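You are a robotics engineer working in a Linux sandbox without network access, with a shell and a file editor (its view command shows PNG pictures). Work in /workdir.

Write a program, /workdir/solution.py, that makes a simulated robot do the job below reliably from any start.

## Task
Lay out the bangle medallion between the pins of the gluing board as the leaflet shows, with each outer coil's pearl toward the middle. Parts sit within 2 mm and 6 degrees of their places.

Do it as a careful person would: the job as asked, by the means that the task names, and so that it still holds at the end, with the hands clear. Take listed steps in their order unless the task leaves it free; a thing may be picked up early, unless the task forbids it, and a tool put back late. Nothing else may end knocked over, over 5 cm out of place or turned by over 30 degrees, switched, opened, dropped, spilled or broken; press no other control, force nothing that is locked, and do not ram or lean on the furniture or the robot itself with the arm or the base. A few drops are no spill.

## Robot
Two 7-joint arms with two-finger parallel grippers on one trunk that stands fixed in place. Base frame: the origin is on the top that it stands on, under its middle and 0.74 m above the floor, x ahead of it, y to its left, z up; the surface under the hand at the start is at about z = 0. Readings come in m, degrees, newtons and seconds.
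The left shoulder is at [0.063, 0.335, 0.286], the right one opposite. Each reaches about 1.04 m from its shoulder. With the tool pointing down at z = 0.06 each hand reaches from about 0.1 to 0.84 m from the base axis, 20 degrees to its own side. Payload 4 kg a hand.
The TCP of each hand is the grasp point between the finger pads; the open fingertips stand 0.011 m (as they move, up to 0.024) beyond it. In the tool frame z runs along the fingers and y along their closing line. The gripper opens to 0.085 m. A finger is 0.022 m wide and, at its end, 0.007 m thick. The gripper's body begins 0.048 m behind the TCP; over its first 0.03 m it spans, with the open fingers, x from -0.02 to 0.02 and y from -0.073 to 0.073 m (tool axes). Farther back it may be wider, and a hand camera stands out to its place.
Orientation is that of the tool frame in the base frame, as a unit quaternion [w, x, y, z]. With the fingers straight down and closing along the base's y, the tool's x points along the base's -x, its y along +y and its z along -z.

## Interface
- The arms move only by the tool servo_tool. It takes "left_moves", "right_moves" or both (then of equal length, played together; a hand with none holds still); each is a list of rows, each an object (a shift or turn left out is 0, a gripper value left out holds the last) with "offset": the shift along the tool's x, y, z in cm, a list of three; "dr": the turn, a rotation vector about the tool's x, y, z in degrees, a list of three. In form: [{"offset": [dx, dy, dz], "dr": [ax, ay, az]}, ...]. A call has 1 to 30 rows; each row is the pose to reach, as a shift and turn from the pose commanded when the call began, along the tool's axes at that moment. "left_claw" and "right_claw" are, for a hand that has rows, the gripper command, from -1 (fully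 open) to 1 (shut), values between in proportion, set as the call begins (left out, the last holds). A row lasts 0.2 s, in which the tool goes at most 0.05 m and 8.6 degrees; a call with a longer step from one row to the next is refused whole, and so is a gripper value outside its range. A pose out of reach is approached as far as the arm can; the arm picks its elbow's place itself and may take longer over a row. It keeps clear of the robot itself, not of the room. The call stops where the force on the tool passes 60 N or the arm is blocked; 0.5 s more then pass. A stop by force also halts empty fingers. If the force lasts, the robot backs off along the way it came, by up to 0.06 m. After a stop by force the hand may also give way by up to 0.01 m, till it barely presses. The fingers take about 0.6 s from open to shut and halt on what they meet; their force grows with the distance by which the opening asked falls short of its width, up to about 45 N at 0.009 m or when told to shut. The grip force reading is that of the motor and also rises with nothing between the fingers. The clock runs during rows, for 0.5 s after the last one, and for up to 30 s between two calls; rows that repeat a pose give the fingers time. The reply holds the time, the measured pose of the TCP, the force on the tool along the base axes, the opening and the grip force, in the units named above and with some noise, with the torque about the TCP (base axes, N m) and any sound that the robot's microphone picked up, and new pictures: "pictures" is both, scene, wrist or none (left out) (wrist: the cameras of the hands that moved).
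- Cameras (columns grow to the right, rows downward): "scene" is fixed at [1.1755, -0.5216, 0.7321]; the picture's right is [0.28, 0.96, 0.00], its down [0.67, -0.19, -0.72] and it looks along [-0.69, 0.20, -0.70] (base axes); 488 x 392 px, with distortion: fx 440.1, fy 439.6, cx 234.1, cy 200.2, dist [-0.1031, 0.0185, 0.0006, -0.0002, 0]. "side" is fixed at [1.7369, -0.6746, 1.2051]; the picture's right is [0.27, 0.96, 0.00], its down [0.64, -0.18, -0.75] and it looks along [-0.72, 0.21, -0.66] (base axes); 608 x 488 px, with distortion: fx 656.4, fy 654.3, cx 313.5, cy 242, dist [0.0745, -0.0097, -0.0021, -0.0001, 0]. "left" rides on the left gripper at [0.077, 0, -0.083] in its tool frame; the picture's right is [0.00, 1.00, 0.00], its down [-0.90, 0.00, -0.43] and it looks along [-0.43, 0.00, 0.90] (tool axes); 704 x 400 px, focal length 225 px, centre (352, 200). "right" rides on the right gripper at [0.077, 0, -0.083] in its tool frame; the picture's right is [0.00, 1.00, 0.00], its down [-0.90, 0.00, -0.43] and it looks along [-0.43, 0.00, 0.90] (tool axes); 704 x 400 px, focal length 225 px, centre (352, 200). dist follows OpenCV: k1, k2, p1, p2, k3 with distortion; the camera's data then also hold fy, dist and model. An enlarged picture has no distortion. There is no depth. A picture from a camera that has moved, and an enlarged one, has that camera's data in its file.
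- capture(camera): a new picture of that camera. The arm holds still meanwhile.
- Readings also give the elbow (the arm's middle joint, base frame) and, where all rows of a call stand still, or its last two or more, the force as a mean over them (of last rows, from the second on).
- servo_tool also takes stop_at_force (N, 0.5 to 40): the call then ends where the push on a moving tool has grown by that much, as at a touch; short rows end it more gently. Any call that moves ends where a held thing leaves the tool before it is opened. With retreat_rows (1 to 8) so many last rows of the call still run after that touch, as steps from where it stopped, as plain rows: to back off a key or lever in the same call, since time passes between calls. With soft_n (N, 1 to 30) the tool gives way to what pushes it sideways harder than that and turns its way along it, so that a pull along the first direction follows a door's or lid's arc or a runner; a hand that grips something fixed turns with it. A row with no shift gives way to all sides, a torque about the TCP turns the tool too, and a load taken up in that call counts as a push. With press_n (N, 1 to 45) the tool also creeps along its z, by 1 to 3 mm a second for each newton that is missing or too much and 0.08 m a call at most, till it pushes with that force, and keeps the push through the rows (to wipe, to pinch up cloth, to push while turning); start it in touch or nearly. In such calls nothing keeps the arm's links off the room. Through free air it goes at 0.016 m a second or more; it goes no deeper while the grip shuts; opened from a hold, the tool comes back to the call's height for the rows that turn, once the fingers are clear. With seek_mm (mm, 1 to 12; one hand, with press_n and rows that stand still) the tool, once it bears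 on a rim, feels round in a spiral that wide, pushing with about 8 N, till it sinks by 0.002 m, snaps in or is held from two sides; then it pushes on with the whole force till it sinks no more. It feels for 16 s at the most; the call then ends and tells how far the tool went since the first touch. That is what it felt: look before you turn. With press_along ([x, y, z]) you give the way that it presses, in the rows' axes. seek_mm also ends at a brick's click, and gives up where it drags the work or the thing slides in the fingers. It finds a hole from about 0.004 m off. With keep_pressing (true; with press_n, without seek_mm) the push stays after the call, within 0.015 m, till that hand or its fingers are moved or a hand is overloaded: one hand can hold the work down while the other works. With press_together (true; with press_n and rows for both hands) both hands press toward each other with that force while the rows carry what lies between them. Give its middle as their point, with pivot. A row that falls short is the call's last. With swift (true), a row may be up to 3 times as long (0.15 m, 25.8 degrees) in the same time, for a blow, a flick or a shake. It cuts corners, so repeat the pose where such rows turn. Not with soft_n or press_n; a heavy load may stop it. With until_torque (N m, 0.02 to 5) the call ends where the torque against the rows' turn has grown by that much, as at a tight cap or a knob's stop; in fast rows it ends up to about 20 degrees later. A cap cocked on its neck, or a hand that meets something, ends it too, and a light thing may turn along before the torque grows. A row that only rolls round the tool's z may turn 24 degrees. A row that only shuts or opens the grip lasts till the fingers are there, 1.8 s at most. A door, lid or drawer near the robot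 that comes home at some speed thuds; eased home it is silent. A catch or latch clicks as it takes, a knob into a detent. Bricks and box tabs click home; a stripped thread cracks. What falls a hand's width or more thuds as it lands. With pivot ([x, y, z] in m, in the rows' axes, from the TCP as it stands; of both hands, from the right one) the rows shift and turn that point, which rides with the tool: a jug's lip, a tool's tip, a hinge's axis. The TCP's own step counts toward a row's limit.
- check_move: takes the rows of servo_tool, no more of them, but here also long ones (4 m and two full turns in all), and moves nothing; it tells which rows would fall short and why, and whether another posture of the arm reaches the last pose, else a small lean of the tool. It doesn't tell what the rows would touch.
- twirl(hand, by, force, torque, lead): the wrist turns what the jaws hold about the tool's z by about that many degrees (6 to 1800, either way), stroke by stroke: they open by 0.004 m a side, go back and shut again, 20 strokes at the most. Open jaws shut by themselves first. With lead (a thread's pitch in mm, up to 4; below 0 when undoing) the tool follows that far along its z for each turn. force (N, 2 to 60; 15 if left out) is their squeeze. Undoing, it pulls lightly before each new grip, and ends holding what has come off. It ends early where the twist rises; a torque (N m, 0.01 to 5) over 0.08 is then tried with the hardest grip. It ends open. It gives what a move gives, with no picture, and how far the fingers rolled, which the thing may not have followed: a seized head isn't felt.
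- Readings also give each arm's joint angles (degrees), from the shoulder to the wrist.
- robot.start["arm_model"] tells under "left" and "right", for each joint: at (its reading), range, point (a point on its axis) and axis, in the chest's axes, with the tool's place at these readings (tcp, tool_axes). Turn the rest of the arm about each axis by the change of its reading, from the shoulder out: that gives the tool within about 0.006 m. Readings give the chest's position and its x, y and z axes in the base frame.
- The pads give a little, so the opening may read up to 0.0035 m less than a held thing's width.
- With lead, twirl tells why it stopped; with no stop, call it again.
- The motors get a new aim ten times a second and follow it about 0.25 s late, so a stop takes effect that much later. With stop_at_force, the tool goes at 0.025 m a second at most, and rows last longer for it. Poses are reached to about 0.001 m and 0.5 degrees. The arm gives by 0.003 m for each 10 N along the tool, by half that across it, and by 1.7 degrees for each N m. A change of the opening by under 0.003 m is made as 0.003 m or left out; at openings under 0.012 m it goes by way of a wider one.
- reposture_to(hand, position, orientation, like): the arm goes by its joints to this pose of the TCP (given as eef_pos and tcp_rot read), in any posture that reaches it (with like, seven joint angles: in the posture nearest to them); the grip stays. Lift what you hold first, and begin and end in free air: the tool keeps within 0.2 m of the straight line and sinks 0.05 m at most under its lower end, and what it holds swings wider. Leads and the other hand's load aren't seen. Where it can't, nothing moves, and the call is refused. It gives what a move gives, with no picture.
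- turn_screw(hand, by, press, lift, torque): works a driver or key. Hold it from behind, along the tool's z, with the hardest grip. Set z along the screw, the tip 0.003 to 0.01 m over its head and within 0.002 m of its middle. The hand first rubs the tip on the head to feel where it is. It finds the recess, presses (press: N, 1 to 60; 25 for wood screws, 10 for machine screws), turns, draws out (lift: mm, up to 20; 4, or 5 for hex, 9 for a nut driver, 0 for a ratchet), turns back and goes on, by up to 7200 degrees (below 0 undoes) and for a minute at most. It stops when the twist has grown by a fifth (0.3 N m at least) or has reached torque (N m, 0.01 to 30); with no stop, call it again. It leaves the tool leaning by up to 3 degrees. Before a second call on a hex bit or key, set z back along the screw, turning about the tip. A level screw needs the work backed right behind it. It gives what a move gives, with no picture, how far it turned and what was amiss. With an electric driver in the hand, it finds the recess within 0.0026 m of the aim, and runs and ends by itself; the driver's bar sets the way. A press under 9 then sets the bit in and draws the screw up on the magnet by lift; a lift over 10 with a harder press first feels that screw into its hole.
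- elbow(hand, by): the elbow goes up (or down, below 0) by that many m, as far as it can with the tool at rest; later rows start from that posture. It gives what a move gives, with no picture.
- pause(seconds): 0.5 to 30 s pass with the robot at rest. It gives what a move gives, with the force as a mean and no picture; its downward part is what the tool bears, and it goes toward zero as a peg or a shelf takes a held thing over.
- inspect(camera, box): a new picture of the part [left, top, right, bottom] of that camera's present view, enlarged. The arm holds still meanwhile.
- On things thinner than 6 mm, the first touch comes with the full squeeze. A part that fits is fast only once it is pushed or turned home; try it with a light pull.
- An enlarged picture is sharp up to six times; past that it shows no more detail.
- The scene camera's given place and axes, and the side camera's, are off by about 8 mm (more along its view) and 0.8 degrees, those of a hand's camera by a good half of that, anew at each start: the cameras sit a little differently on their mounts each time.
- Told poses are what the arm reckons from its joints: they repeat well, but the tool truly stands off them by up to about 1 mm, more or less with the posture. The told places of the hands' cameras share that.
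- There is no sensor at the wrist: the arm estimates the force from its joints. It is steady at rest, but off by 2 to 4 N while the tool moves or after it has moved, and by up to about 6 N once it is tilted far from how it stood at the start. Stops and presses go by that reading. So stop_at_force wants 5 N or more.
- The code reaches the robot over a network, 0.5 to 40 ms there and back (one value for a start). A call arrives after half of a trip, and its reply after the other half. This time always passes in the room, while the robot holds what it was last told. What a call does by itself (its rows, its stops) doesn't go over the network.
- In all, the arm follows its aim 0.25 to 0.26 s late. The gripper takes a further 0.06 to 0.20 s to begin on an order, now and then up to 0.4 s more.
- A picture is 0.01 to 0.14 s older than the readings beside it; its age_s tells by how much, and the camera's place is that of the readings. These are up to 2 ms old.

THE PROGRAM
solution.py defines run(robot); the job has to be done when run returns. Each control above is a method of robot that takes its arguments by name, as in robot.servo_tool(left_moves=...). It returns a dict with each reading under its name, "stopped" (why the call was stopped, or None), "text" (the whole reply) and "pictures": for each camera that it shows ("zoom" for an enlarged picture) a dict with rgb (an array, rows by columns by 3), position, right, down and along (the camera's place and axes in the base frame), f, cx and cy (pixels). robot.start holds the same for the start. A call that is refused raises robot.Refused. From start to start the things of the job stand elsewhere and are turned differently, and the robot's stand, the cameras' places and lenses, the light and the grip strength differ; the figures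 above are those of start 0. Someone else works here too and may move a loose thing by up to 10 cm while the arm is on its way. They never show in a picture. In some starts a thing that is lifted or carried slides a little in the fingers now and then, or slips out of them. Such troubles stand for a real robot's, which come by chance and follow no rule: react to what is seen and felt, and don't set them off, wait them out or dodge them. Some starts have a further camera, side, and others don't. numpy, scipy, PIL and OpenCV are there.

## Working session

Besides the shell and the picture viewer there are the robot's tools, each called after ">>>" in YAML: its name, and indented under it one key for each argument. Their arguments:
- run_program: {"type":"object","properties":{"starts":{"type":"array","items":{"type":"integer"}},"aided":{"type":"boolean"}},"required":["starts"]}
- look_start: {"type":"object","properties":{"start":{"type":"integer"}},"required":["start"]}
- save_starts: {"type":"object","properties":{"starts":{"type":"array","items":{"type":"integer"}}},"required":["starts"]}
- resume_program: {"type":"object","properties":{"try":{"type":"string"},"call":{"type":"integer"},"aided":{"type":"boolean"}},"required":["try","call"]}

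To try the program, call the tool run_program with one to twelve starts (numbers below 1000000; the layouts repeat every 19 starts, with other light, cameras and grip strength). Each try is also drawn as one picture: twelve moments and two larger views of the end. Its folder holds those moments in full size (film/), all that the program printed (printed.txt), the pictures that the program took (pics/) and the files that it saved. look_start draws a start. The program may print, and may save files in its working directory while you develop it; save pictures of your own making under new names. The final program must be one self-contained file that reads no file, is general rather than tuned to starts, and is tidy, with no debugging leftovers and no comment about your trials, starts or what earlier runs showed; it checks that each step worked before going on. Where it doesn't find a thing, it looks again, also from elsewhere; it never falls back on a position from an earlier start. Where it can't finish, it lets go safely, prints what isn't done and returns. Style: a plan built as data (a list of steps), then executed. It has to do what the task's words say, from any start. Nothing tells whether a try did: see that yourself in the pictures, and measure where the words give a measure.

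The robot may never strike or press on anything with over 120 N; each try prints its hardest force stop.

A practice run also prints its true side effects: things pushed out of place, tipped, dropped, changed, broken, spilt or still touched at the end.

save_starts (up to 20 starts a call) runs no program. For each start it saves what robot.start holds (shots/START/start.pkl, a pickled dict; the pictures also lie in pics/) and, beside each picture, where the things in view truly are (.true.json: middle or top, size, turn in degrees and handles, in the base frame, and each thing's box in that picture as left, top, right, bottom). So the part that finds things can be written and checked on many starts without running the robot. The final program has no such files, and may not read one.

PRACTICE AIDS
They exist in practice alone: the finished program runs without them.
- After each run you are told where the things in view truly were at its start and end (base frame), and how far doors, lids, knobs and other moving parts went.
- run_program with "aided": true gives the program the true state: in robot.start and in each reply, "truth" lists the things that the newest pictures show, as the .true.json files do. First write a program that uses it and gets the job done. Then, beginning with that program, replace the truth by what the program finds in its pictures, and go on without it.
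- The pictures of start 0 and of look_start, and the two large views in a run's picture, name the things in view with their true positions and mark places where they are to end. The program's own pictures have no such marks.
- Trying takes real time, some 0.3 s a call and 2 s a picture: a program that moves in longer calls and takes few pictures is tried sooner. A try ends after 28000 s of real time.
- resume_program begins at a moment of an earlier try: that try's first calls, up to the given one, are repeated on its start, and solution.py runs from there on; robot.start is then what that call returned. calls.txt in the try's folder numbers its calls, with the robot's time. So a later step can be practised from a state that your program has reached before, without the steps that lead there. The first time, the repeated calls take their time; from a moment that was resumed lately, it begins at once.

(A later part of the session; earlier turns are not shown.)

```bash
cd /workdir && cat src/40_board.py src/45_parts.py
```

```text
# ---------------------------------------------------------------- the board

# The board's frame lies in the middle of its top, with x toward the post.
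BOARD_HEIGHT = 18.0
BOARD_HALF = np.array([130.0, 80.0])
CREAM = np.array([0.12, 0.05, -0.17])    # its log colour, less the brightness
SLOT_ANGLES = np.arange(8) * 45.0
SLOTS = 49.1 * toward(SLOT_ANGLES)
POST = np.array([88.93, 0, 0])
NEST = np.array([-85.6, 0, 0])
THICK_PINS = 38.5 * toward(SLOT_ANGLES + 22.5)
THIN_PINS = np.vstack([63.95 * toward(SLOT_ANGLES + 9.75), 63.95 * toward(SLOT_ANGLES - 9.75),
                       NEST + 21.45 * toward(np.array([70, 110, 180, 250, 290.0]))])
# Rows of x, y, radius and height.
PINS = np.array([(*pin[:2], *size) for pins, size in (
    (THICK_PINS, (4.2, 10.5)), (THICK_PINS, (3.2, 13)), (THIN_PINS, (1.6, 5.5)), ([POST], (16, 5.5))) for pin in pins])
PRINTED_CIRCLES = [(np.zeros(3), 33.4), (POST, 23.9), (NEST, 19.9), *((slot, 14.9) for slot in SLOTS)]


def board_curves(view, board, taken):
    """The printed circles but for the seats taken, and the edges of the top that stand out against the table."""
    curves = [circle(radius, int(2.2 * radius), centre, contrast=0.06, ground=(0.12, 0.58))
              for centre, radius in PRINTED_CIRCLES if all(apart(pose(centre), seat) > 5 for seat in taken)]
    eye = origin(inverse(board) @ view.camera)
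    for quarter in range(4):
        outward, along = toward(90.0 * quarter), toward(90.0 * quarter + 90)
        distance, half = np.roll(BOARD_HALF, quarter)
        if eye @ outward < distance - 5:
            points = distance * outward + np.outer(np.arange(8 - half, half - 7, 4), along)
            curves.append(Curve(points, np.tile(along, (len(points), 1)), WARM, 0.1, 1, -0.35, (-0.3, 0.58)))
    return curves


def likeness(samples, pattern):
    samples = samples - samples.mean(-1, keepdims=True)
    return samples @ unit(pattern - pattern.mean()) / (length(samples) + 1e-3)


def spot_board(view, around, half, step):
    """How well the best place for the board matches the view (1 at best), and that rough pose."""
    chart = Chart(view, level([*around[:2], BOARD_HEIGHT]), half, step)
    spots = lattice(np.arange(-146, 147, 4), np.arange(-94, 95, 4), [0])
    inside = (np.abs(spots[:, :2]) < BOARD_HALF).all(1)
    brown = (length(spots - POST) < 16) | (length(spots[:, None] - THICK_PINS).min(1) < 4.5)
    warm, bright, dusky = chart.tone(WARM), chart.tone(BRIGHT), chart.tone(BROWN)
    yaws = np.arange(0, 360, step)
    offsets = apply(about(Z, yaws), spots - POST)[..., :2] / step
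    best = (0.0, chart.frame)
    for cell in chart.peaks(chart.band(dusky, 0, 13) - chart.band(dusky, 21, 30), 15, 0.2)[:20]:
        scores = (likeness(chart.read(warm, cell + offsets), inside + 1.5 * brown)
                  - likeness(chart.read(bright, cell + offsets[:, inside]), 1.0 * brown[inside])) / 2
        if scores.max() > best[0]:
            best = (scores.max(), chart.frame_at(cell, yaws[scores.argmax()]) @ pose(-POST))
    return best


def refit_board(view, guess, taken=()):
    """The board's pose in a view, from a guess that may be off by a finger's width."""
    curves, shifts = board_curves(view, guess, taken), lattice([-8, 0, 8], [-8, 0, 8], [0])
    return max((fit([view], curves, start, (10, 8, 1.5, 5), (5, 3, 2, 1.2, 0.8)) for start in guess @ pose(shifts)),
               key=lambda found: found.count)


def solve_mount(sightings):
    """The camera's mount and the board's pose that best agree with pairs of (told camera, board in camera)."""
    marks = lattice([-60, 60], [-40, 40], [0])
    first = sightings[0][0] @ sightings[0][1]

    def unpack(values):
        return pose(values[:3], values[3:6]), level(values[6:9], values[9])

    def misses(values):
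        mount, board = unpack(values)
        seen = [apply(told @ mount @ board_seen, marks) - apply(board, marks) for told, board_seen in sightings]
        return np.concatenate([np.ravel(seen), values[:3] / 8, values[3:6], [values[8] - BOARD_HEIGHT]])

    answer = optimize.least_squares(misses, [0] * 6 + [*origin(first), yaw_of(first)], loss="soft_l1")
    return unpack(answer.x)


# ---------------------------------------------------------------- the parts

# A part's frame lies in the middle of its foot; a coil's x points to its pearl.
# The groove between a coil's turns: its radius at every 6 degrees.
GROOVE = np.array([
    937, 962, 990, 1012, 1019, 1033, 1059, 1078, 1087, 1096, 1105, 1119, 1127, 1130, 1132, 1132, 1141, 1145, 1135,
    1131, 1132, 1131, 1123, 1114, 1107, 1094, 1084, 1075, 1066, 1061, 1054, 1044, 1036, 1037, 1039, 1038, 1040,
    1046, 1060, 1075, 1075, 1068, 1070, 1074, 1080, 1084, 1084, 1080, 1078, 1082, 1092, 1098, 1087, 1084, 1088,
    1103, 1116, 1118, 1126, 1137, 1153, 1181, 1192, 1204, 1219, 1234, 1240, 1246, 1258, 1269, 1287, 1285, 1291,
    1302, 1307, 1308, 1318, 1325, 1324, 1315, 1311, 1312, 1315, 1304, 1294, 1289, 1279, 1273, 1278, 1262, 1255,
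    1248, 1250, 1242, 1238, 1240, 1246, 1259, 1260, 1258, 1258, 1263, 1268, 1267, 1261, 1262, 1261, 1263, 1260,
    1257, 1254, 1249, 1256, 1268, 1269, 1271, 1285, 1299, 1317, 1324, 1344, 1368, 1385, 1423]) / 100
GROOVE_ANGLES = -86.6 + 6.0 * np.arange(len(GROOVE))
GROOVE_HEIGHT = 9.8
GROOVE_POINTS = GROOVE[:, None] * toward(GROOVE_ANGLES) + GROOVE_HEIGHT * Z
# Ways in which a fallen coil may lie on other things.
TUMBLES = np.array([pose(height * Z) for height in (5, 10)] + [
    pose((2 + lean / 4) * Z, lean * toward(float(way))) for lean in (12, 24, 36, 48) for way in range(0, 360, 720 // lean)])
BANGLE_BORE = 30.5
REST_HEIGHT = 16.0
STAND_HEIGHT = 12.0


@dataclass(frozen=True, eq=False)
class Mark:
    """How a part shows from above: a ring whose tone is higher than in the rings beside it."""
    tone: tuple
    ring: tuple
    beside: tuple       # the last of these lies outside the part
    contrast: float
    warm: tuple         # the range of the ring's own colour
    pink: tuple
    height: float


@dataclass(frozen=True, eq=False)
class Kind:
    name: str
    body: tuple         # pairs of radius and height
    levels: tuple       # the heights at which it may lie, likeliest first
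    mark: Mark
    curves: list
    width: float        # between the pads
    waist: float        # the height at which the pads take it
    bite: float         # how far inside the pads' edges that point should lie
    lowest: float       # how low the fingertips may go
    squeeze: float = 3.0
    share: float = 0.3  # of its curves, what has to be seen
    reaches: tuple = (3, 1.5, 0.8, 0.6)
    ball: bool = False

    @property
    def radius(self):
        return self.body[0][0]


@dataclass(eq=False)
class Part:
    kind: Kind
    frame: np.ndarray
    traced: bool = False    # whether its place is known from more than a survey


def tube(radius, height, girth, tone, contrast):
    return [circle(radius, 90, height * Z, tone=tone, contrast=contrast, side=side, swell=side * girth)
            for side in (1, -1)]


def ball(radius, height, tone, contrast):
    return [circle(0, 72, height * Z, tone=tone, contrast=contrast, side=1, swell=radius)]


CENTRE = Kind(
    "centre piece", ((33.5, 1.2), (15, 11)), (0, BOARD_HEIGHT),
    Mark(PINK, (19, 31), ((0, 13), (36, 42)), 0.3, (0, 0.5), (0.55, 1.2), 1),
    [circle(33.15, 120, 0.6 * Z, tone=PINK, contrast=0.2, side=1, swell=0.4)],
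    width=29.5, waist=8, bite=4.5, lowest=2.5)
COIL = Kind(
    "coil", ((15, 10),), (0, BOARD_HEIGHT),
    Mark(BROWN, (9, 14), ((19, 25),), 0.2, (0.4, 1.1), (-0.5, -0.1), 7),
    [Curve(GROOVE_POINTS, unit(np.gradient(GROOVE_POINTS, axis=0)))],
    width=29.5, waist=9, bite=4, lowest=1, share=0.72, reaches=(0.8, 0.6, 0.5))
BANGLE = Kind(
    "bangle", ((33.5, 3),), (REST_HEIGHT, 0, BOARD_HEIGHT + 10),
    Mark(GREEN, (30.5, 33.5), ((26, 29), (35, 38)), 0.1, (-1.5, 0.4), (-4, -0.15), 1.5),
    tube(31.95, 1.5, 1.25, GREEN, 0.25),
    width=66.8, waist=1.5, bite=3.3, lowest=-4, share=0.45, reaches=(3, 1.6, 1.2))
PEARL = Kind(
    "pearl", ((4.5, 9),), (STAND_HEIGHT,),
    Mark(BROWN, (6, 11), ((0, 3), (17, 22)), 0.3, (0.3, 1.1), (-0.1, 0.3), 2),
    ball(4.45, 4.5, None, 0.15),
    width=8.8, waist=4.5, bite=1.8, lowest=2.5, squeeze=2, reaches=(2, 1, 0.6), ball=True)
RING = Kind(
    "hanging ring", ((24, 7),), (0, BOARD_HEIGHT),
    Mark(WARM, (17.5, 23.5), ((10, 15), (26, 31)), 0.3, (1, 2.5), (-0.9, 0.3), 3.5),
    tube(20.5, 3.5, 3.5, WARM, 0.2),
    width=48, waist=3.5, bite=2.5, lowest=0.8)
POMPOM = Kind(
    "pompom", ((22, 40),), (0, BOARD_HEIGHT),
    Mark(RED, (0, 19), ((27, 35),), 0.8, (1, 3), (1, 3), 17),
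    ball(21.5, 15.5, RED, 0.3),
    width=38.5, waist=17, bite=8, lowest=5, squeeze=3.5, reaches=(6, 5, 5), ball=True)


def spot(view, kind, around, half, step=1.0):
    """Where the view shows the kind's mark near a level frame: pairs of (score, frame), best first."""
    mark = kind.mark
    chart = Chart(view, raised(around, mark.height), half, step)
    tone = chart.tone(mark.tone)
    score = chart.band(tone, *mark.ring) - np.max([chart.band(tone, *ring) for ring in mark.beside], 0)
    colours, whole = chart.band(chart.logs, *mark.ring), chart.band(chart.seen, *mark.ring)
    spokes = toward(np.arange(48) * 7.5)[:, :2] / step
    found = []
    for cell in chart.peaks(score, 12, mark.contrast):
        warm, pink = colours[tuple(cell)] @ WARM, colours[tuple(cell)] @ PINK
        if whole[tuple(cell)] > 0.8 and mark.warm[0] < warm < mark.warm[1] and mark.pink[0] < pink < mark.pink[1]:
            ring, outside = (chart.read(tone, cell + np.multiply.outer(np.linspace(*radii, 5), spokes)).mean(0)
                             for radii in (mark.ring, mark.beside[-1]))
            weakest = (ring - outside).reshape(8, -1).mean(1).min()
            found.append(((score[tuple(cell)] + 2 * weakest) / 3, raised(chart.frame_at(cell), -mark.height)))
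    return sorted(found, key=lambda pair: -pair[0])


def align_groove(view, guess, doubt):
    """The coil's pose near the guess at which its groove lies on the darkest lines."""
    chart = Chart(view, guess @ pose(GROOVE_HEIGHT * Z), 15 + doubt, 0.25)
    bright = chart.tone(BRIGHT)
    lines = np.clip(cv2.GaussianBlur(bright, (0, 0), 3) - cv2.GaussianBlur(bright, (0, 0), 0.7), -0.2, 0.2)
    reach, best = int(15 / chart.step), (-np.inf, guess)
    for yaw in range(0, 360, 8):
        pattern = np.zeros((2 * reach + 1,) * 2, np.float32)
        pattern[tuple(np.rint(apply(about(Z, yaw), GROOVE_POINTS)[:, :2] / chart.step).astype(int).T + reach)] = 1
        _, score, _, (column, row) = cv2.minMaxLoc(cv2.matchTemplate(lines, pattern, cv2.TM_CCORR))
        if score > best[0]:
            best = (score, chart.frame_at((row + reach, column + reach), yaw) @ pose(-GROOVE_HEIGHT * Z))
    return best[1]


def groove_turn(view, frame):
    """How far a coil is turned from the frame, told by the ends and the bends of its groove."""
    def bends(unwound):
        blurs = [ndimage.gaussian_filter(unwound, (1, width), mode=("wrap", "nearest")) for width in (1.5, 6)]
        lines = np.clip(blurs[0] - blurs[1], -0.25, 0.25)
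        return np.fft.rfft(lines - ndimage.gaussian_filter1d(lines, 7, axis=0, mode="wrap"), axis=0)

    radii, angles = np.arange(7, 16, 0.1), np.arange(GROOVE_ANGLES[0] - 3, GROOVE_ANGLES[-1] + 4).astype(int)
    pattern = np.zeros((360, len(radii)))
    np.add.at(pattern, angles % 360, -0.6 * np.exp(-5 * (radii - np.interp(angles, GROOVE_ANGLES, GROOVE)[:, None]) ** 2))
    points = apply(frame, toward(np.arange(360.0))[:, None] * radii[:, None] + GROOVE_HEIGHT * Z)
    seen = np.nan_to_num(view.colours(points) @ BRIGHT)
    return wrapped(np.fft.irfft((bends(seen) * bends(pattern).conj()).sum(1), 1440).argmax() / 4)


def locate(view, kind, guess, doubt=4.0):
    """The part's pose within the doubt of the guess, or None if the view doesn't show it there."""
    def refine(start, lean):
        return fit([view], kind.curves, start, (3, 0.1 if kind.ball else 3, lean, 0.01), kind.reaches)

    if kind is COIL:
        starts = [align_groove(view, guess, doubt)]
    else:
        ticks = np.linspace(-doubt, doubt, 2 * round(doubt / kind.reaches[0] / 1.5) + 1) * (doubt > 0.75 * kind.reaches[0])
        starts = guess @ pose(lattice(ticks, ticks, [0]))
    lean = 0.01 if kind.ball else 8
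    found = max((refine(start, lean) for start in starts), key=lambda one: one.count)
    plain = refine(pose(origin(found.frame - guess)) @ guess @ about(Z, yaw_of(inverse(guess) @ found.frame)), 0.01)
    if plain.count > 0.9 * found.count:
        found, lean = plain, 0.01
    for _ in range(3 if kind is COIL else 0):
        found = refine(found.frame @ about(Z, groove_turn(view, found.frame)), lean)
    return found if found.share > kind.share and found.count > 15 else None
```

```bash
cd /workdir && cat src/50_arm.py src/60_ground.py src/70_plan.py
```

```text
# ---------------------------------------------------------------- the arm

WIDEST = 85.0
PAD_HALF = 11.0
LENS = np.array([77.0, 0, -83])      # the camera's place in the tool frame
WRIST = np.array([0, 0, -309.5])
WRIST_RANGE = (258.0, 722.0)         # from the shoulder
TWIST_RANGE = (30.0, 322.0)          # heading less the arm's bearing; the last joint's stops lie outside it
PICTURE = np.array([704, 400])
LOOK_HEIGHT = 330.0                  # above all that stands on the table


def tool_pose(position, heading, tilt=0.0):
    """Fingers down and the camera looking toward the heading; a tilt above 0 swings the fingers that way."""
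    return level(position, heading) @ about(Y, 180 - np.asarray(tilt, float))


def heading_of(tool):
    return bearing(tool[..., :2, 1]) - 90


def fingertip(opening):
    """How far the fingertips stand beyond the TCP; they swing on links 57 mm long."""
    return np.sqrt(57.15 ** 2 - (opening / 2 - 5.3) ** 2) - 32.4


class Arm:
    def __init__(self, robot, side):
        self.robot, self.side, self.reply = robot, side, robot.start
        shoulder = np.array(robot.start["arm_model"][side]["point"][1])
        self.shoulder = 1000 * (shoulder + robot.start["chest position"])
        self.mount, self.cast = np.eye(4), 0.0
        self.aim = self.tool    # the commanded pose, drawn a little toward the measured one after each move

    def reading(self, name):
        return np.array(self.reply[f"{self.side}_{name}"], float)

    @property
    def tool(self):
        turn = Rotation.from_quat(np.roll(self.reading("tcp_rot"), -1)).as_rotvec(degrees=True)
        return pose(1000 * self.reading("eef_pos"), turn)

    @property
    def opening(self):
        return 1000 * float(self.reading("opening"))

    @property
    def holds(self):
        return self.reading("gripper_force") > 3

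    def wrist_of(self, tool):
        return origin(tool @ pose(WRIST)) - self.shoulder

    def twist_of(self, tool):
        return (heading_of(tool) - bearing(self.wrist_of(tool))) % 360

    def spans(self, tool):
        wrist = self.wrist_of(tool)
        return (length(wrist) > WRIST_RANGE[0]) & (length(wrist) < WRIST_RANGE[1]) & (length(wrist[..., :2]) > 200)

    def strain(self, tool):
        """How awkward the poses are for the arm; infinite for those out of its reach."""
        twist, stretch = self.twist_of(tool), length(self.wrist_of(tool))
        cost = (((twist - 180) / 110) ** 6 + (lean_of(tool) / 12) ** 2
                + np.maximum(WRIST_RANGE[0] + 30 - stretch, 0) / 6 + np.maximum(stretch - WRIST_RANGE[1] + 30, 0) / 6)
        return np.where(self.spans(tool) & (twist > TWIST_RANGE[0]) & (twist < TWIST_RANGE[1]), cost, np.inf)

    def path(self, start, goal, pace):
        """Poses in a line from start to goal, turning the way round that the last joint allows."""
        swing = self.twist_of(goal) - self.twist_of(start) + wrapped(
            bearing(self.wrist_of(goal)) - bearing(self.wrist_of(start)))
        leans = [inverse(level(origin(end), heading_of(end))) @ end for end in (start, goal)]
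        shift, bend = origin(goal - start), turn_of(inverse(leans[0]) @ leans[1])
        count = int(max(length(shift) / pace, (abs(swing) + length(bend)) / 8)) + 1
        share = np.arange(1, count + 1) / count
        return (level(origin(start) + np.outer(share, shift), heading_of(start) + share * swing)
                @ leans[0] @ pose(turn=np.outer(share, bend)))

    def rows(self, poses):
        steps = inverse(self.aim) @ poses
        return {f"{self.side}_moves": [{"offset": (offset / 10).tolist(), "dr": turn.tolist()}
                                       for offset, turn in zip(origin(steps), turn_of(steps))]}

    def follow(self, poses, opening=None, **options):
        """Run through the poses; False if something stopped the arm."""
        if opening is not None:
            options[f"{self.side}_claw"] = float(np.clip(1 - 2 * opening / WIDEST, -1, 1))
        for part in np.array_split(poses, len(poses) // 24 + 1):
            self.reply = self.robot.servo_tool(**self.rows(part), **options)
            error = inverse(part[-1]) @ self.tool
            if self.reply["stopped"] or length(origin(error)) > 6:
                self.aim = self.tool
                return False
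            self.aim = part[-1] @ pose(0.35 * origin(error), 0.35 * turn_of(error))
        return True

    def move(self, goal, pace=40.0, **options):
        if not self.follow(self.path(self.aim, goal, pace), **options):
            raise Setback(f"the arm stopped short ({self.reply['stopped'] or 'out of reach'})")

    def lift(self, height):
        if origin(self.tool)[2] < height - 2:
            self.move(raised(self.tool, height - origin(self.tool)[2]), pace=15)

    def park(self):
        self.lift(LOOK_HEIGHT)
        out = (origin(self.tool) - self.shoulder) * [1, 1, 0]
        self.move(pose(290 * unit(out) - out) @ self.tool)

    def lower(self, goal):
        """Go gently to a pose below; False if the hand met something on the way."""
        if origin(self.tool - goal)[2] > 20:
            self.move(raised(goal, 16), pace=15)
        if self.follow(self.path(self.aim, goal, 4), stop_at_force=7):
            self.settle(goal)
        return length(origin(self.tool - goal)) < 2

    def settle(self, goal):
        """Work off the small error that a move leaves, as long as nothing pushes back; whether the tool is near."""
        for _ in range(6):
            error = origin(self.tool - goal)
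            if (length(error[:2]) < 0.45 and abs(error[2]) < 0.7) or length(self.reading("wrist_force")) > 7:
                break
            self.move(goal)
        return apart(self.tool, goal) < 0.8

    def set_opening(self, opening):
        self.follow(np.array([self.aim] * 4), opening)

    def look(self, centre=None, radius=0.0):
        """A picture, enlarged to show a ball about the centre if one is given."""
        if centre is None:
            return View(self.robot.capture(camera=self.side)["pictures"][self.side], self.mount, self.cast)
        camera = self.tool @ pose(LENS) @ about(Y, -25.5) @ about(Z, 90) @ self.mount
        seen = origin(inverse(camera) @ pose(centre))
        scale = 224.6 / max(seen[2], 20)
        half = PICTURE / 2 / np.clip(PICTURE[1] / 2 / (scale * radius), 1, 6)
        middle = np.clip(PICTURE / 2 + scale * seen[:2], half, PICTURE - half)
        box = [int(round(edge)) for edge in (*(middle - half), *(middle + half))]
        return View(self.robot.inspect(camera=self.side, box=box)["pictures"]["zoom"], self.mount, self.cast)

    def viewpoint(self, target, distance, heading, tilt=0.0, ahead=0.0):
        """The tool pose whose camera has the target at that distance, that many degrees ahead of the fingers' way."""
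        sight = origin(about(Y, -np.asarray(ahead, float)) @ pose(np.multiply.outer(distance, Z)))
        return tool_pose(target, heading, tilt) @ pose(-LENS - sight)


# ---------------------------------------------------------------- obstacles

LEAFLET_SIZE = (193.0, 420.0, 265.0)    # depth, width and height as it stands
LEAFLET_SLOPE = np.tan(np.radians(60))
WORK_HALF = 450.0                       # parts are sought this far from the board


class Relief:
    """A height map of what stands about a centre, each thing widened by a margin."""
    HALF = 650

    def __init__(self, centre, margin):
        self.corner, self.margin = np.asarray(centre)[:2] - self.HALF, margin
        self.heights = np.zeros((2 * self.HALF, 2 * self.HALF), np.float32)

    def add(self, frame, reach, height):
        """Raise the map to height(x, y), a function of the frame's coordinates, within reach of its origin."""
        middle = origin(frame)[:2] - self.corner
        low, high = (np.clip(middle + sign * (reach + self.margin + 2), 0, 2 * self.HALF).astype(int) for sign in (-1, 1))
        local = apply(inverse(level(origin(frame), yaw_of(frame))),
                      lattice(np.arange(low[0], high[0]), np.arange(low[1], high[1]), [0]) + [*self.corner, 0])
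        window = self.heights[low[0]:high[0], low[1]:high[1]]
        np.maximum(window, height(local[:, 0], local[:, 1]).reshape(window.shape), out=window)

    def add_post(self, frame, radius, height):
        self.add(frame, radius, lambda x, y: (np.hypot(x, y) < radius + self.margin) * (origin(frame)[2] + height))

    def add_block(self, frame, half, height):
        self.add(frame, np.hypot(*half), lambda x, y: (origin(frame)[2] + height) * (
            (np.abs(x) < half[0] + self.margin) & (np.abs(y) < half[1] + self.margin)))

    def add_leaflet(self, front, half_width):
        room = 7 + 3 * self.margin
        depth, _, height = LEAFLET_SIZE
        self.add(front, np.hypot(depth + room, half_width + room), lambda x, y: np.clip(
            (room - x) * LEAFLET_SLOPE, 0, height + room) * ((x > -depth - room) & (np.abs(y) < half_width + room)))

    def gap(self, frames, points):
        """For each frame, the least height of its points over the map."""
        placed = apply(frames, points)
        cells = np.clip(np.rint(placed[..., :2] - self.corner).astype(int), 0, 2 * self.HALF - 1)
        return (placed[..., 2] - self.heights[cells[..., 0], cells[..., 1]]).min(-1)


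def box_skin(spacing, *spans):
    points = lattice(*(np.linspace(low, high, int((high - low) / spacing) + 2) for low, high in spans))
    return points[((points == points.min(0)) | (points == points.max(0))).any(1)]


HAND_BODY = np.vstack([
    box_skin(22, (30, 100), (-20, 20), (-118, -77)), box_skin(22, (30, 78), (-50, 50), (-165, -130)),
    box_skin(22, (-60, -30), (-25, 25), (-130, -80)),
    *(45 * toward(np.arange(0, 360, 30.0)) + depth * Z for depth in range(-340, -70, 22))])


def hand_skin(closed, opened):
    """Points on the hand, in the tool frame, that cover its fingers from one opening to the other."""
    tip, pad = fingertip(closed), (-PAD_HALF, PAD_HALF)
    finger = np.vstack([box_skin(3, pad, (closed / 2, opened / 2 + 7), (tip - 7, tip)),
                        box_skin(5, pad, (closed / 2, opened / 2 + 7), (-20, tip - 10)),
                        box_skin(4, (-8, 8), (opened / 2 + 10, opened / 2 + 13.5), (-20, tip - 7)),
                        box_skin(20, (-20, 20), (closed / 2, min(opened / 2 + 45, 73)), (-85, -20))])
    return np.vstack([finger, finger * [1, -1, 1], HAND_BODY])


def stereo_points(first, second):
    """The places of the features that two views share."""
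    finder = cv2.SIFT_create(contrastThreshold=0.02)
    features = [finder.detectAndCompute(cv2.cvtColor(view.rgb, cv2.COLOR_RGB2GRAY), None) for view in (first, second)]
    if min(len(keys) for keys, _ in features) < 2:
        return np.zeros((0, 3))
    pairs = np.array([(*features[0][0][best.queryIdx].pt, *features[1][0][best.trainIdx].pt)
                      for best, other in cv2.BFMatcher().knnMatch(features[0][1], features[1][1], 2)
                      if best.distance < 0.8 * other.distance]).reshape(-1, 4)
    rays, other_rays, base = first.rays(pairs[:, :2]), second.rays(pairs[:, 2:]), origin(second.camera - first.camera)
    normals = np.cross(rays, other_rays)
    ranges = (np.cross(base, other_rays) * normals).sum(1) / (length(normals) ** 2 + 1e-12)
    agree = np.abs((unit(np.cross(base, rays)) * other_rays).sum(1)) < 0.005
    return (origin(first.camera) + ranges[:, None] * rays)[agree & (ranges > 100) & (ranges < 800)]


def find_leaflet(points):
    """The frame of the middle of the leaning sheet's foot, x pointing out of it, and its half width; or None."""
    points = points[(points[:, 2] > 25) & (points[:, 2] < LEAFLET_SIZE[2])]
    if len(points) < 25:
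        return None
    yaws = np.arange(0, 360, 0.5)
    fronts = toward(yaws) @ points.T + points[:, 2] / LEAFLET_SLOPE
    support = np.array([(np.abs(row - row[:, None]) < 5).sum(1) for row in fronts])
    best, example = np.unravel_index(support.argmax(), support.shape)
    on_sheet = np.abs(fronts[best] - fronts[best, example]) < 7
    along = points[on_sheet] @ toward(yaws[best] + 90)
    along = along[np.abs(along - np.median(along)) < 0.75 * LEAFLET_SIZE[1]]
    if len(along) < 25:
        return None
    middle = [np.median(fronts[best, on_sheet]), (along.max() + along.min()) / 2, 0]
    return about(Z, yaws[best]) @ pose(middle), max(LEAFLET_SIZE[1] - np.ptp(along) / 2 - 5, LEAFLET_SIZE[1] / 2)


def find_rest(view, bangle):
    """The frame of the dark bar under a bangle, x along it; None if it lies on none."""
    frames = lattice(np.arange(-90, 90, 2), np.arange(-20, 21, 2))
    frames = level([*origin(bangle)[:2], 0], frames[:, 0]) @ pose(np.outer(frames[:, 1], Y))
    left, bar, right = (
        np.nan_to_num(view.colours(apply(frames, lattice(np.arange(-39, 40, 6), across, [7]))) @ BRIGHT,
                      nan=5).mean(1) for across in ((27, 30, 36), (-23, -20, 0, 20, 23), (-27, -30, -36)))
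    contrast = (left + right) / 2 - bar - np.abs(left - right) / 4
    return frames[contrast.argmax()] if contrast.max() > 0.35 else None


# ---------------------------------------------------------------- the plan

@dataclass(frozen=True, eq=False)
class Step:
    name: str
    kind: Kind
    seat: np.ndarray    # in the board's frame
    play: float = 1.3       # how far off the seat it may be left
    keyed: bool = False     # whether its turn matters
    covered: bool = False   # whether later parts hide it


DISC = CENTRE.body[0][1]
BANGLE_ROOM = 0.4       # the coils go this far outward, so that the bangles pass them freely
PLAN = [
    Step("centre piece", CENTRE, pose(), covered=True),
    *(Step(f"coil {n + 1}", COIL, level(SLOTS[n], SLOT_ANGLES[n] + 180) @ pose(-BANGLE_ROOM * X), 1.0, keyed=True)
      for n in range(8)),
    *(Step(f"bangle {n + 1}", BANGLE, pose((DISC + 3 * n) * Z), covered=n < 2) for n in range(3)),
    Step("pearl", PEARL, pose(DISC * Z)),
    Step("hanging ring", RING, pose(POST)),
    Step("pompom", POMPOM, pose(NEST)),
]
TOLERANCE = (1.8, 5.0)   # what is still taken as right once the work is done
ATTEMPTS = 6
CARRY_HEIGHT = 48.0     # of the fingertips or of the foot of what they hold
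APPROACH_ROOM = 13.0    # the opening beyond the part's width, coming
RELEASE_ROOM = 4.0      # and going
LONGEST_DROP = 17.0
MARGINS = (0.6, 2.0, 5.0)   # the room about the fingers: needed, good and ample
```

```bash
cd /workdir && sed -n 1,250p src/80_job.py
```

```text
# ---------------------------------------------------------------- the work

class Job:
    def __init__(self, robot):
        self.robot = robot
        self.arm = self.board = self.leaflet = None
        self.rests, self.stands, self.loose, self.laid, self.mistaken = [], [], [], [], []
        self.held = None    # a Part whose frame is given in the tool's
        self.grips = []     # the tool poses at which the present step has taken hold so far

    # ------------------------------------------------------------ getting ready

    def prepare(self):
        """Find the board, give the work to the nearer arm, calibrate its camera and survey the table."""
        pictures = self.robot.start["pictures"].values()
        guesses = sorted((spot_board(View(picture), (400, 0), 900, 2.0) for picture in pictures), key=lambda g: -g[0])
        arms = [Arm(self.robot, side) for side in ("left", "right")]
        for _, self.board in guesses:
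            self.arm, idle = sorted(arms, key=lambda arm: length(arm.shoulder - origin(self.board)))
            try:
                idle.park()
                self.arm.lift(LOOK_HEIGHT)
                self.arm.move(tool_pose([*origin(self.board)[:2], LOOK_HEIGHT], self.outward() + 90))
                self.seek_board()
                self.calibrate()
                return self.survey()
            except Setback as setback:
                print(f"Getting ready: {setback}.")
        raise Setback("the work can't be made out")

    def outward(self):
        return bearing(origin(self.board) - self.arm.shoulder)

    def seek_board(self):
        """Find the board roughly. With parts on it its two ends look alike, and then the lesser turn counts."""
        for twist in (90, 270):
            self.travel(self.arm.viewpoint(origin(self.board), 330, self.outward() + twist, ahead=12), opening=WIDEST)
            score, board = spot_board(self.arm.look(), origin(self.board), 300, 1.0)
            if score > (0.3 if self.laid else 0.55):
                reverse = self.laid and abs(yaw_of(inverse(self.board) @ board)) > 90
                self.board = board @ about(Z, 180 if reverse else 0)
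                return
        raise Setback("the gluing board isn't in sight")

    def look_over_board(self):
        """Measure the board's place from above, seeking it first if it has been moved."""
        for _ in range(2):
            found = refit_board(self.look_down_at(self.board, 125), self.board, [step.seat for step in self.laid])
            if found.share > 0.5:
                self.board = level(origin(found.frame), yaw_of(found.frame))
                return
            self.seek_board()
        raise Setback("the board's marks can't be made out")

    def calibrate(self):
        """Look at the board from all round to learn how the camera sits on the hand."""
        arm, sightings = self.arm, []
        for twist, tilt in ((90, 0), (135, -25), (180, 0), (225, 20), (270, 0)):
            arm.move(arm.viewpoint(origin(self.board), 200, self.outward() + twist, tilt, 10))
            view = arm.look(origin(self.board), 85)
            found = refit_board(view, self.board)
            if found.count > 120:
                sightings.append((view.told, inverse(view.camera) @ found.frame))
                arm.mount, self.board = solve_mount(sightings)
                colour = np.nanmedian(view.colours(apply(found.frame, lattice(*[np.arange(-20, 21, 4)] * 2, [0]))[None])[0], 0)
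                arm.cast = arm.cast + colour - colour.mean() - CREAM
        if len(sightings) < 4:
            raise Setback("the board's marks can't be made out")

    def survey(self):
        """Map the leaflet, the holders and the loose parts from above the board."""
        arm, middle, views, points = self.arm, origin(self.board) * [1, 1, 0], [], []
        arm.move(raised(arm.tool, 30), pace=15, opening=WIDEST)
        for twist, shifts in ((270, (-1, 1)), (90, (1, -1))):
            heading, pair = self.outward() + twist, []
            for shift in shifts:
                aside = shift * toward(self.outward())
                self.travel(arm.viewpoint(middle + 50 * aside, 400, heading))
                pair.append(arm.look())
                views.append(arm.look(middle + 200 * aside + 130 * toward(heading), 210))
            points.append(stereo_points(*pair))
        if self.leaflet is None:
            points = np.vstack(points)
            self.leaflet = find_leaflet(points[length(points[:, :2] - middle[:2]) < WORK_HALF + 100])
        self.take_stock(views)

    def take_stock(self, views):
        self.loose, self.rests = [part for part in self.loose if part.traced], []
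        screen = self.relief(0)
        for kind in dict.fromkeys(step.kind for step in PLAN):
            missing = (sum(step.kind is kind and step not in self.laid for step in PLAN)
                       - sum(part.kind is kind for part in self.loose))
            finds = [(score + 0.15 * (height == BOARD_HEIGHT), frame, view)
                     for view in views for height in kind.levels if missing > 0
                     for score, frame in spot(view, kind, level([*origin(self.board)[:2], height]), WORK_HALF, 1.25)]
            for _, frame, view in sorted(finds, key=lambda find: -find[0]):
                sight = np.linspace(origin(frame) + 25 * Z, origin(view.camera), 40)
                if (missing and self.may_lie(frame) and self.is_new(kind, frame, 12) and screen.gap(np.eye(4), sight) > 0
                        and all(other.kind is not kind or apart(other.frame, frame) > 10 for other in self.mistaken)):
                    missing -= 1
                    self.note(Part(kind, frame), view)
        self.loose.sort(key=lambda part: apart(part.frame, self.board))

    def may_lie(self, frame):
        """Whether a frame has the board's height just where it is over the board."""
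        local = origin(inverse(self.board) @ frame)
        return (np.abs(local[:2]) < BOARD_HALF).all() == (origin(frame)[2] > BOARD_HEIGHT - 1)

    def is_new(self, kind, frame, doubt):
        """Whether a part there would be none of those known."""
        loose = [part.frame for part in self.loose if part.kind is kind]
        laid = [self.board @ step.seat for step in self.laid if step.kind is kind or (step.kind, kind) == (CENTRE, COIL)]
        return (all(apart(frame, other) > 0.7 * kind.radius + 12 for other in loose)
                and all(apart(frame, other) > doubt or origin(frame - other)[2] > 2 for other in laid))

    def note(self, part, view):
        """Enter a loose part, and the holder that it lies on."""
        self.loose.insert(0, part)
        if part.kind is PEARL and abs(origin(part.frame)[2] - STAND_HEIGHT) < 2:
            self.stands = [level([*origin(part.frame)[:2], 0])]
        rest = find_rest(view, part.frame) if part.kind is BANGLE else None
        if rest is not None:
            self.rests = [other for other in self.rests if apart(other, rest) > 40] + [rest]

    def relief(self, margin, without=None):
        relief = Relief(origin(self.board), margin)
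        relief.add_block(self.board, BOARD_HALF, 0)
        relief.add_post(pose(self.arm.shoulder), 70, 0)
        for x, y, radius, height in PINS:
            relief.add_post(self.board @ pose((x, y, 0)), radius, height)
        for stand in self.stands:
            relief.add_post(stand, 14, STAND_HEIGHT)
        for rest in self.rests:
            relief.add_block(rest, (60, 25), 7)
            for side in (-1, 1):
                relief.add_block(rest @ pose(17 * side * Y), (60, 3), REST_HEIGHT)
        for part in self.loose + [Part(step.kind, self.board @ step.seat) for step in self.laid]:
            for radius, height in part.kind.body if part is not without else ():
                relief.add_post(part.frame, radius, height)
        if self.leaflet is not None:
            relief.add_leaflet(*self.leaflet)
        return relief

    # ------------------------------------------------------------ moving about

    def travel(self, goal, **options):
        """Move through free air, by way of another pose if something stands in the straight way."""
        arm, start, relief = self.arm, self.arm.tool, self.relief(2)
        widths = (arm.opening, options.get("opening", arm.opening))
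        skin = hand_skin(min(widths), max(widths))
        if self.held:
            skin = np.vstack([skin, apply(self.held.frame, circle(self.held.kind.radius, 16).points)])
        room = min(6, relief.gap(start, skin) - 1, relief.gap(goal, skin) - 1)

        def clear(first, second):
            poses = arm.path(first, second, 10)
            return arm.spans(poses[:-1]).all() and relief.gap(poses, skin).min() > room

        pace = 25 if self.held else 40
        if not clear(start, goal):
            straight = arm.path(start, goal, 10)
            shifts = pose(lattice(*[np.arange(-150, 151, 50)] * 2, (0, 25, 70, 150)))
            stops = np.concatenate([shifts @ end for end in (start, straight[len(straight) // 2], goal)])
            detours = length(origin(stops - start)) + length(origin(stops - goal)) + origin(stops)[:, 2]
            usable = arm.spans(stops) & (relief.gap(stops, skin) > room)
            stop = next((stop for stop in stops[usable][np.argsort(detours[usable])]
                         if clear(start, stop) and clear(stop, goal)), None)
            if stop is None:
                raise Setback("there is no clear way")
            arm.move(stop, pace)
        arm.move(goal, pace, **options)

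    def look_down_at(self, frame, radius):
        """A close picture from as nearly above as the arm and the room allow."""
        arm = self.arm
        heading, tilt, distance = lattice(np.arange(0, 360, 10), np.arange(-50, 21, 10), (165, 200, 250, 320)).T
        tools = arm.viewpoint(origin(frame), distance, heading, tilt, np.clip(-tilt, 3, 30))
        cost = arm.strain(tools) + distance / 25 + np.abs(arm.twist_of(tools) - arm.twist_of(arm.tool)) / 60
        cost[self.relief(4).gap(tools, hand_skin(30, WIDEST)) < 15] = np.inf
        if np.isinf(cost.min()):
            raise Setback("there is no place to look from")
        self.travel(tools[cost.argmin()], opening=WIDEST)
        return arm.look(origin(frame), radius)

    def hover(self, tool):
        """The pose straight above at which the hand and its load pass over the work."""
        lowest = apply(tool, hand_skin(0, 0))[:, 2].min()
        if self.held:
            lowest = min(lowest, origin(tool @ self.held.frame)[2])
        return raised(tool, max(CARRY_HEIGHT - lowest, 12))

    # ------------------------------------------------------------ choosing poses

    def releases(self, step, held, reliefs):
        """The tool poses that leave a part held like this on its seat, and their costs."""
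        seats = self.board @ step.seat @ about(Z, np.arange(0, 360, 360 if step.keyed else 7.5))
        tools = seats @ inverse(held)
        skin = hand_skin(step.kind.width, step.kind.width + RELEASE_ROOM)
        drop, wary_drop = (np.maximum(1.0 - relief.gap(tools, skin), 0.4) for relief in reliefs)
        tools = raised(tools, drop)
        cost = self.arm.strain(tools) + (drop + 0.2 * wary_drop) * (2 if step.keyed else 0.2)
        return tools, np.where(drop < LONGEST_DROP, cost, np.inf)

    def grips_on(self, part):
        """The tool poses that could take the part, were it alone, and their costs."""
        arm, kind = self.arm, part.kind
        heading, tilt, aside, depth = lattice(
            np.arange(0, 360, 5), np.arange(-55, 31, 5), (-1, -0.8, 0, 0.8, 1), (0.75, 1, 1.4, 1.8)).T
        cost = 3 * aside ** 2 + 8 * np.abs(depth - 1) + np.maximum(tilt, 0) / 3
        aside, depth = aside * (PAD_HALF - 0.8 * kind.bite), depth * kind.bite
        contact = np.column_stack([aside, 0 * tilt, fingertip(kind.width) - depth])
        tools = tool_pose(origin(part.frame @ pose(kind.waist * Z)), heading, tilt) @ pose(-contact)
        cost += arm.strain(tools) + np.abs(arm.twist_of(tools) - arm.twist_of(arm.tool)) / 120
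        cost += 60 * np.abs(tools[:, :3, 1] @ part.frame[:3, 2])
        for earlier in self.grips:
            cost += 8 * (apart(tools, earlier) < 30) * (np.abs(wrapped(heading - heading_of(earlier))) < 20)
        sunk = depth * np.cos(np.radians(tilt)) + (PAD_HALF * np.sign(tilt) - aside) * np.sin(np.radians(tilt))
        usable = np.isfinite(cost + arm.strain(raised(tools, 40))) & (kind.waist - sunk >= kind.lowest)
        return tools[usable], cost[usable]

    def choose_grip(self, step, part):
        """The tool pose that takes the part best, given what stands about it and where it has to go."""
        tools, cost = self.grips_on(part)
        skin = hand_skin(part.kind.width, part.kind.width + APPROACH_ROOM)
        close, near, wide = (self.relief(margin, part) for margin in MARGINS)
        least, best = np.inf, None
        for batch in np.array_split(np.argsort(cost), len(cost) // 100 + 1):
            if not len(batch) or cost[batch[0]] >= least:
                break
            for relief, penalty in ((close, np.inf), (near, 5), (wide, 3)):
                cost[batch] += np.where(relief.gap(tools[batch], skin) < 0.5, penalty, 0)
            for index in batch[cost[batch] < least]:
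                total = cost[index] + self.releases(step, inverse(tools[index]) @ part.frame, (close, near))[1].min()
                if total < least:
                    least, best = total, tools[index]
        if best is None:
            raise Setback("the fingers can't get at it")
        return best

    def choose_release(self, step):
        tools, cost = self.releases(step, self.held.frame, [self.relief(margin) for margin in MARGINS[:2]])
        cost = cost + np.abs(self.arm.twist_of(tools) - self.arm.twist_of(self.arm.tool)) / 60
        if np.isinf(cost.min()):
            raise Setback("it can't be set down as it is held")
        return tools[cost.argmin()]

    # ------------------------------------------------------------ one step

    def make_out(self, view, kind, near, doubt):
        """A loose part of this kind near a frame, at whatever height and lean it lies; or None."""
```

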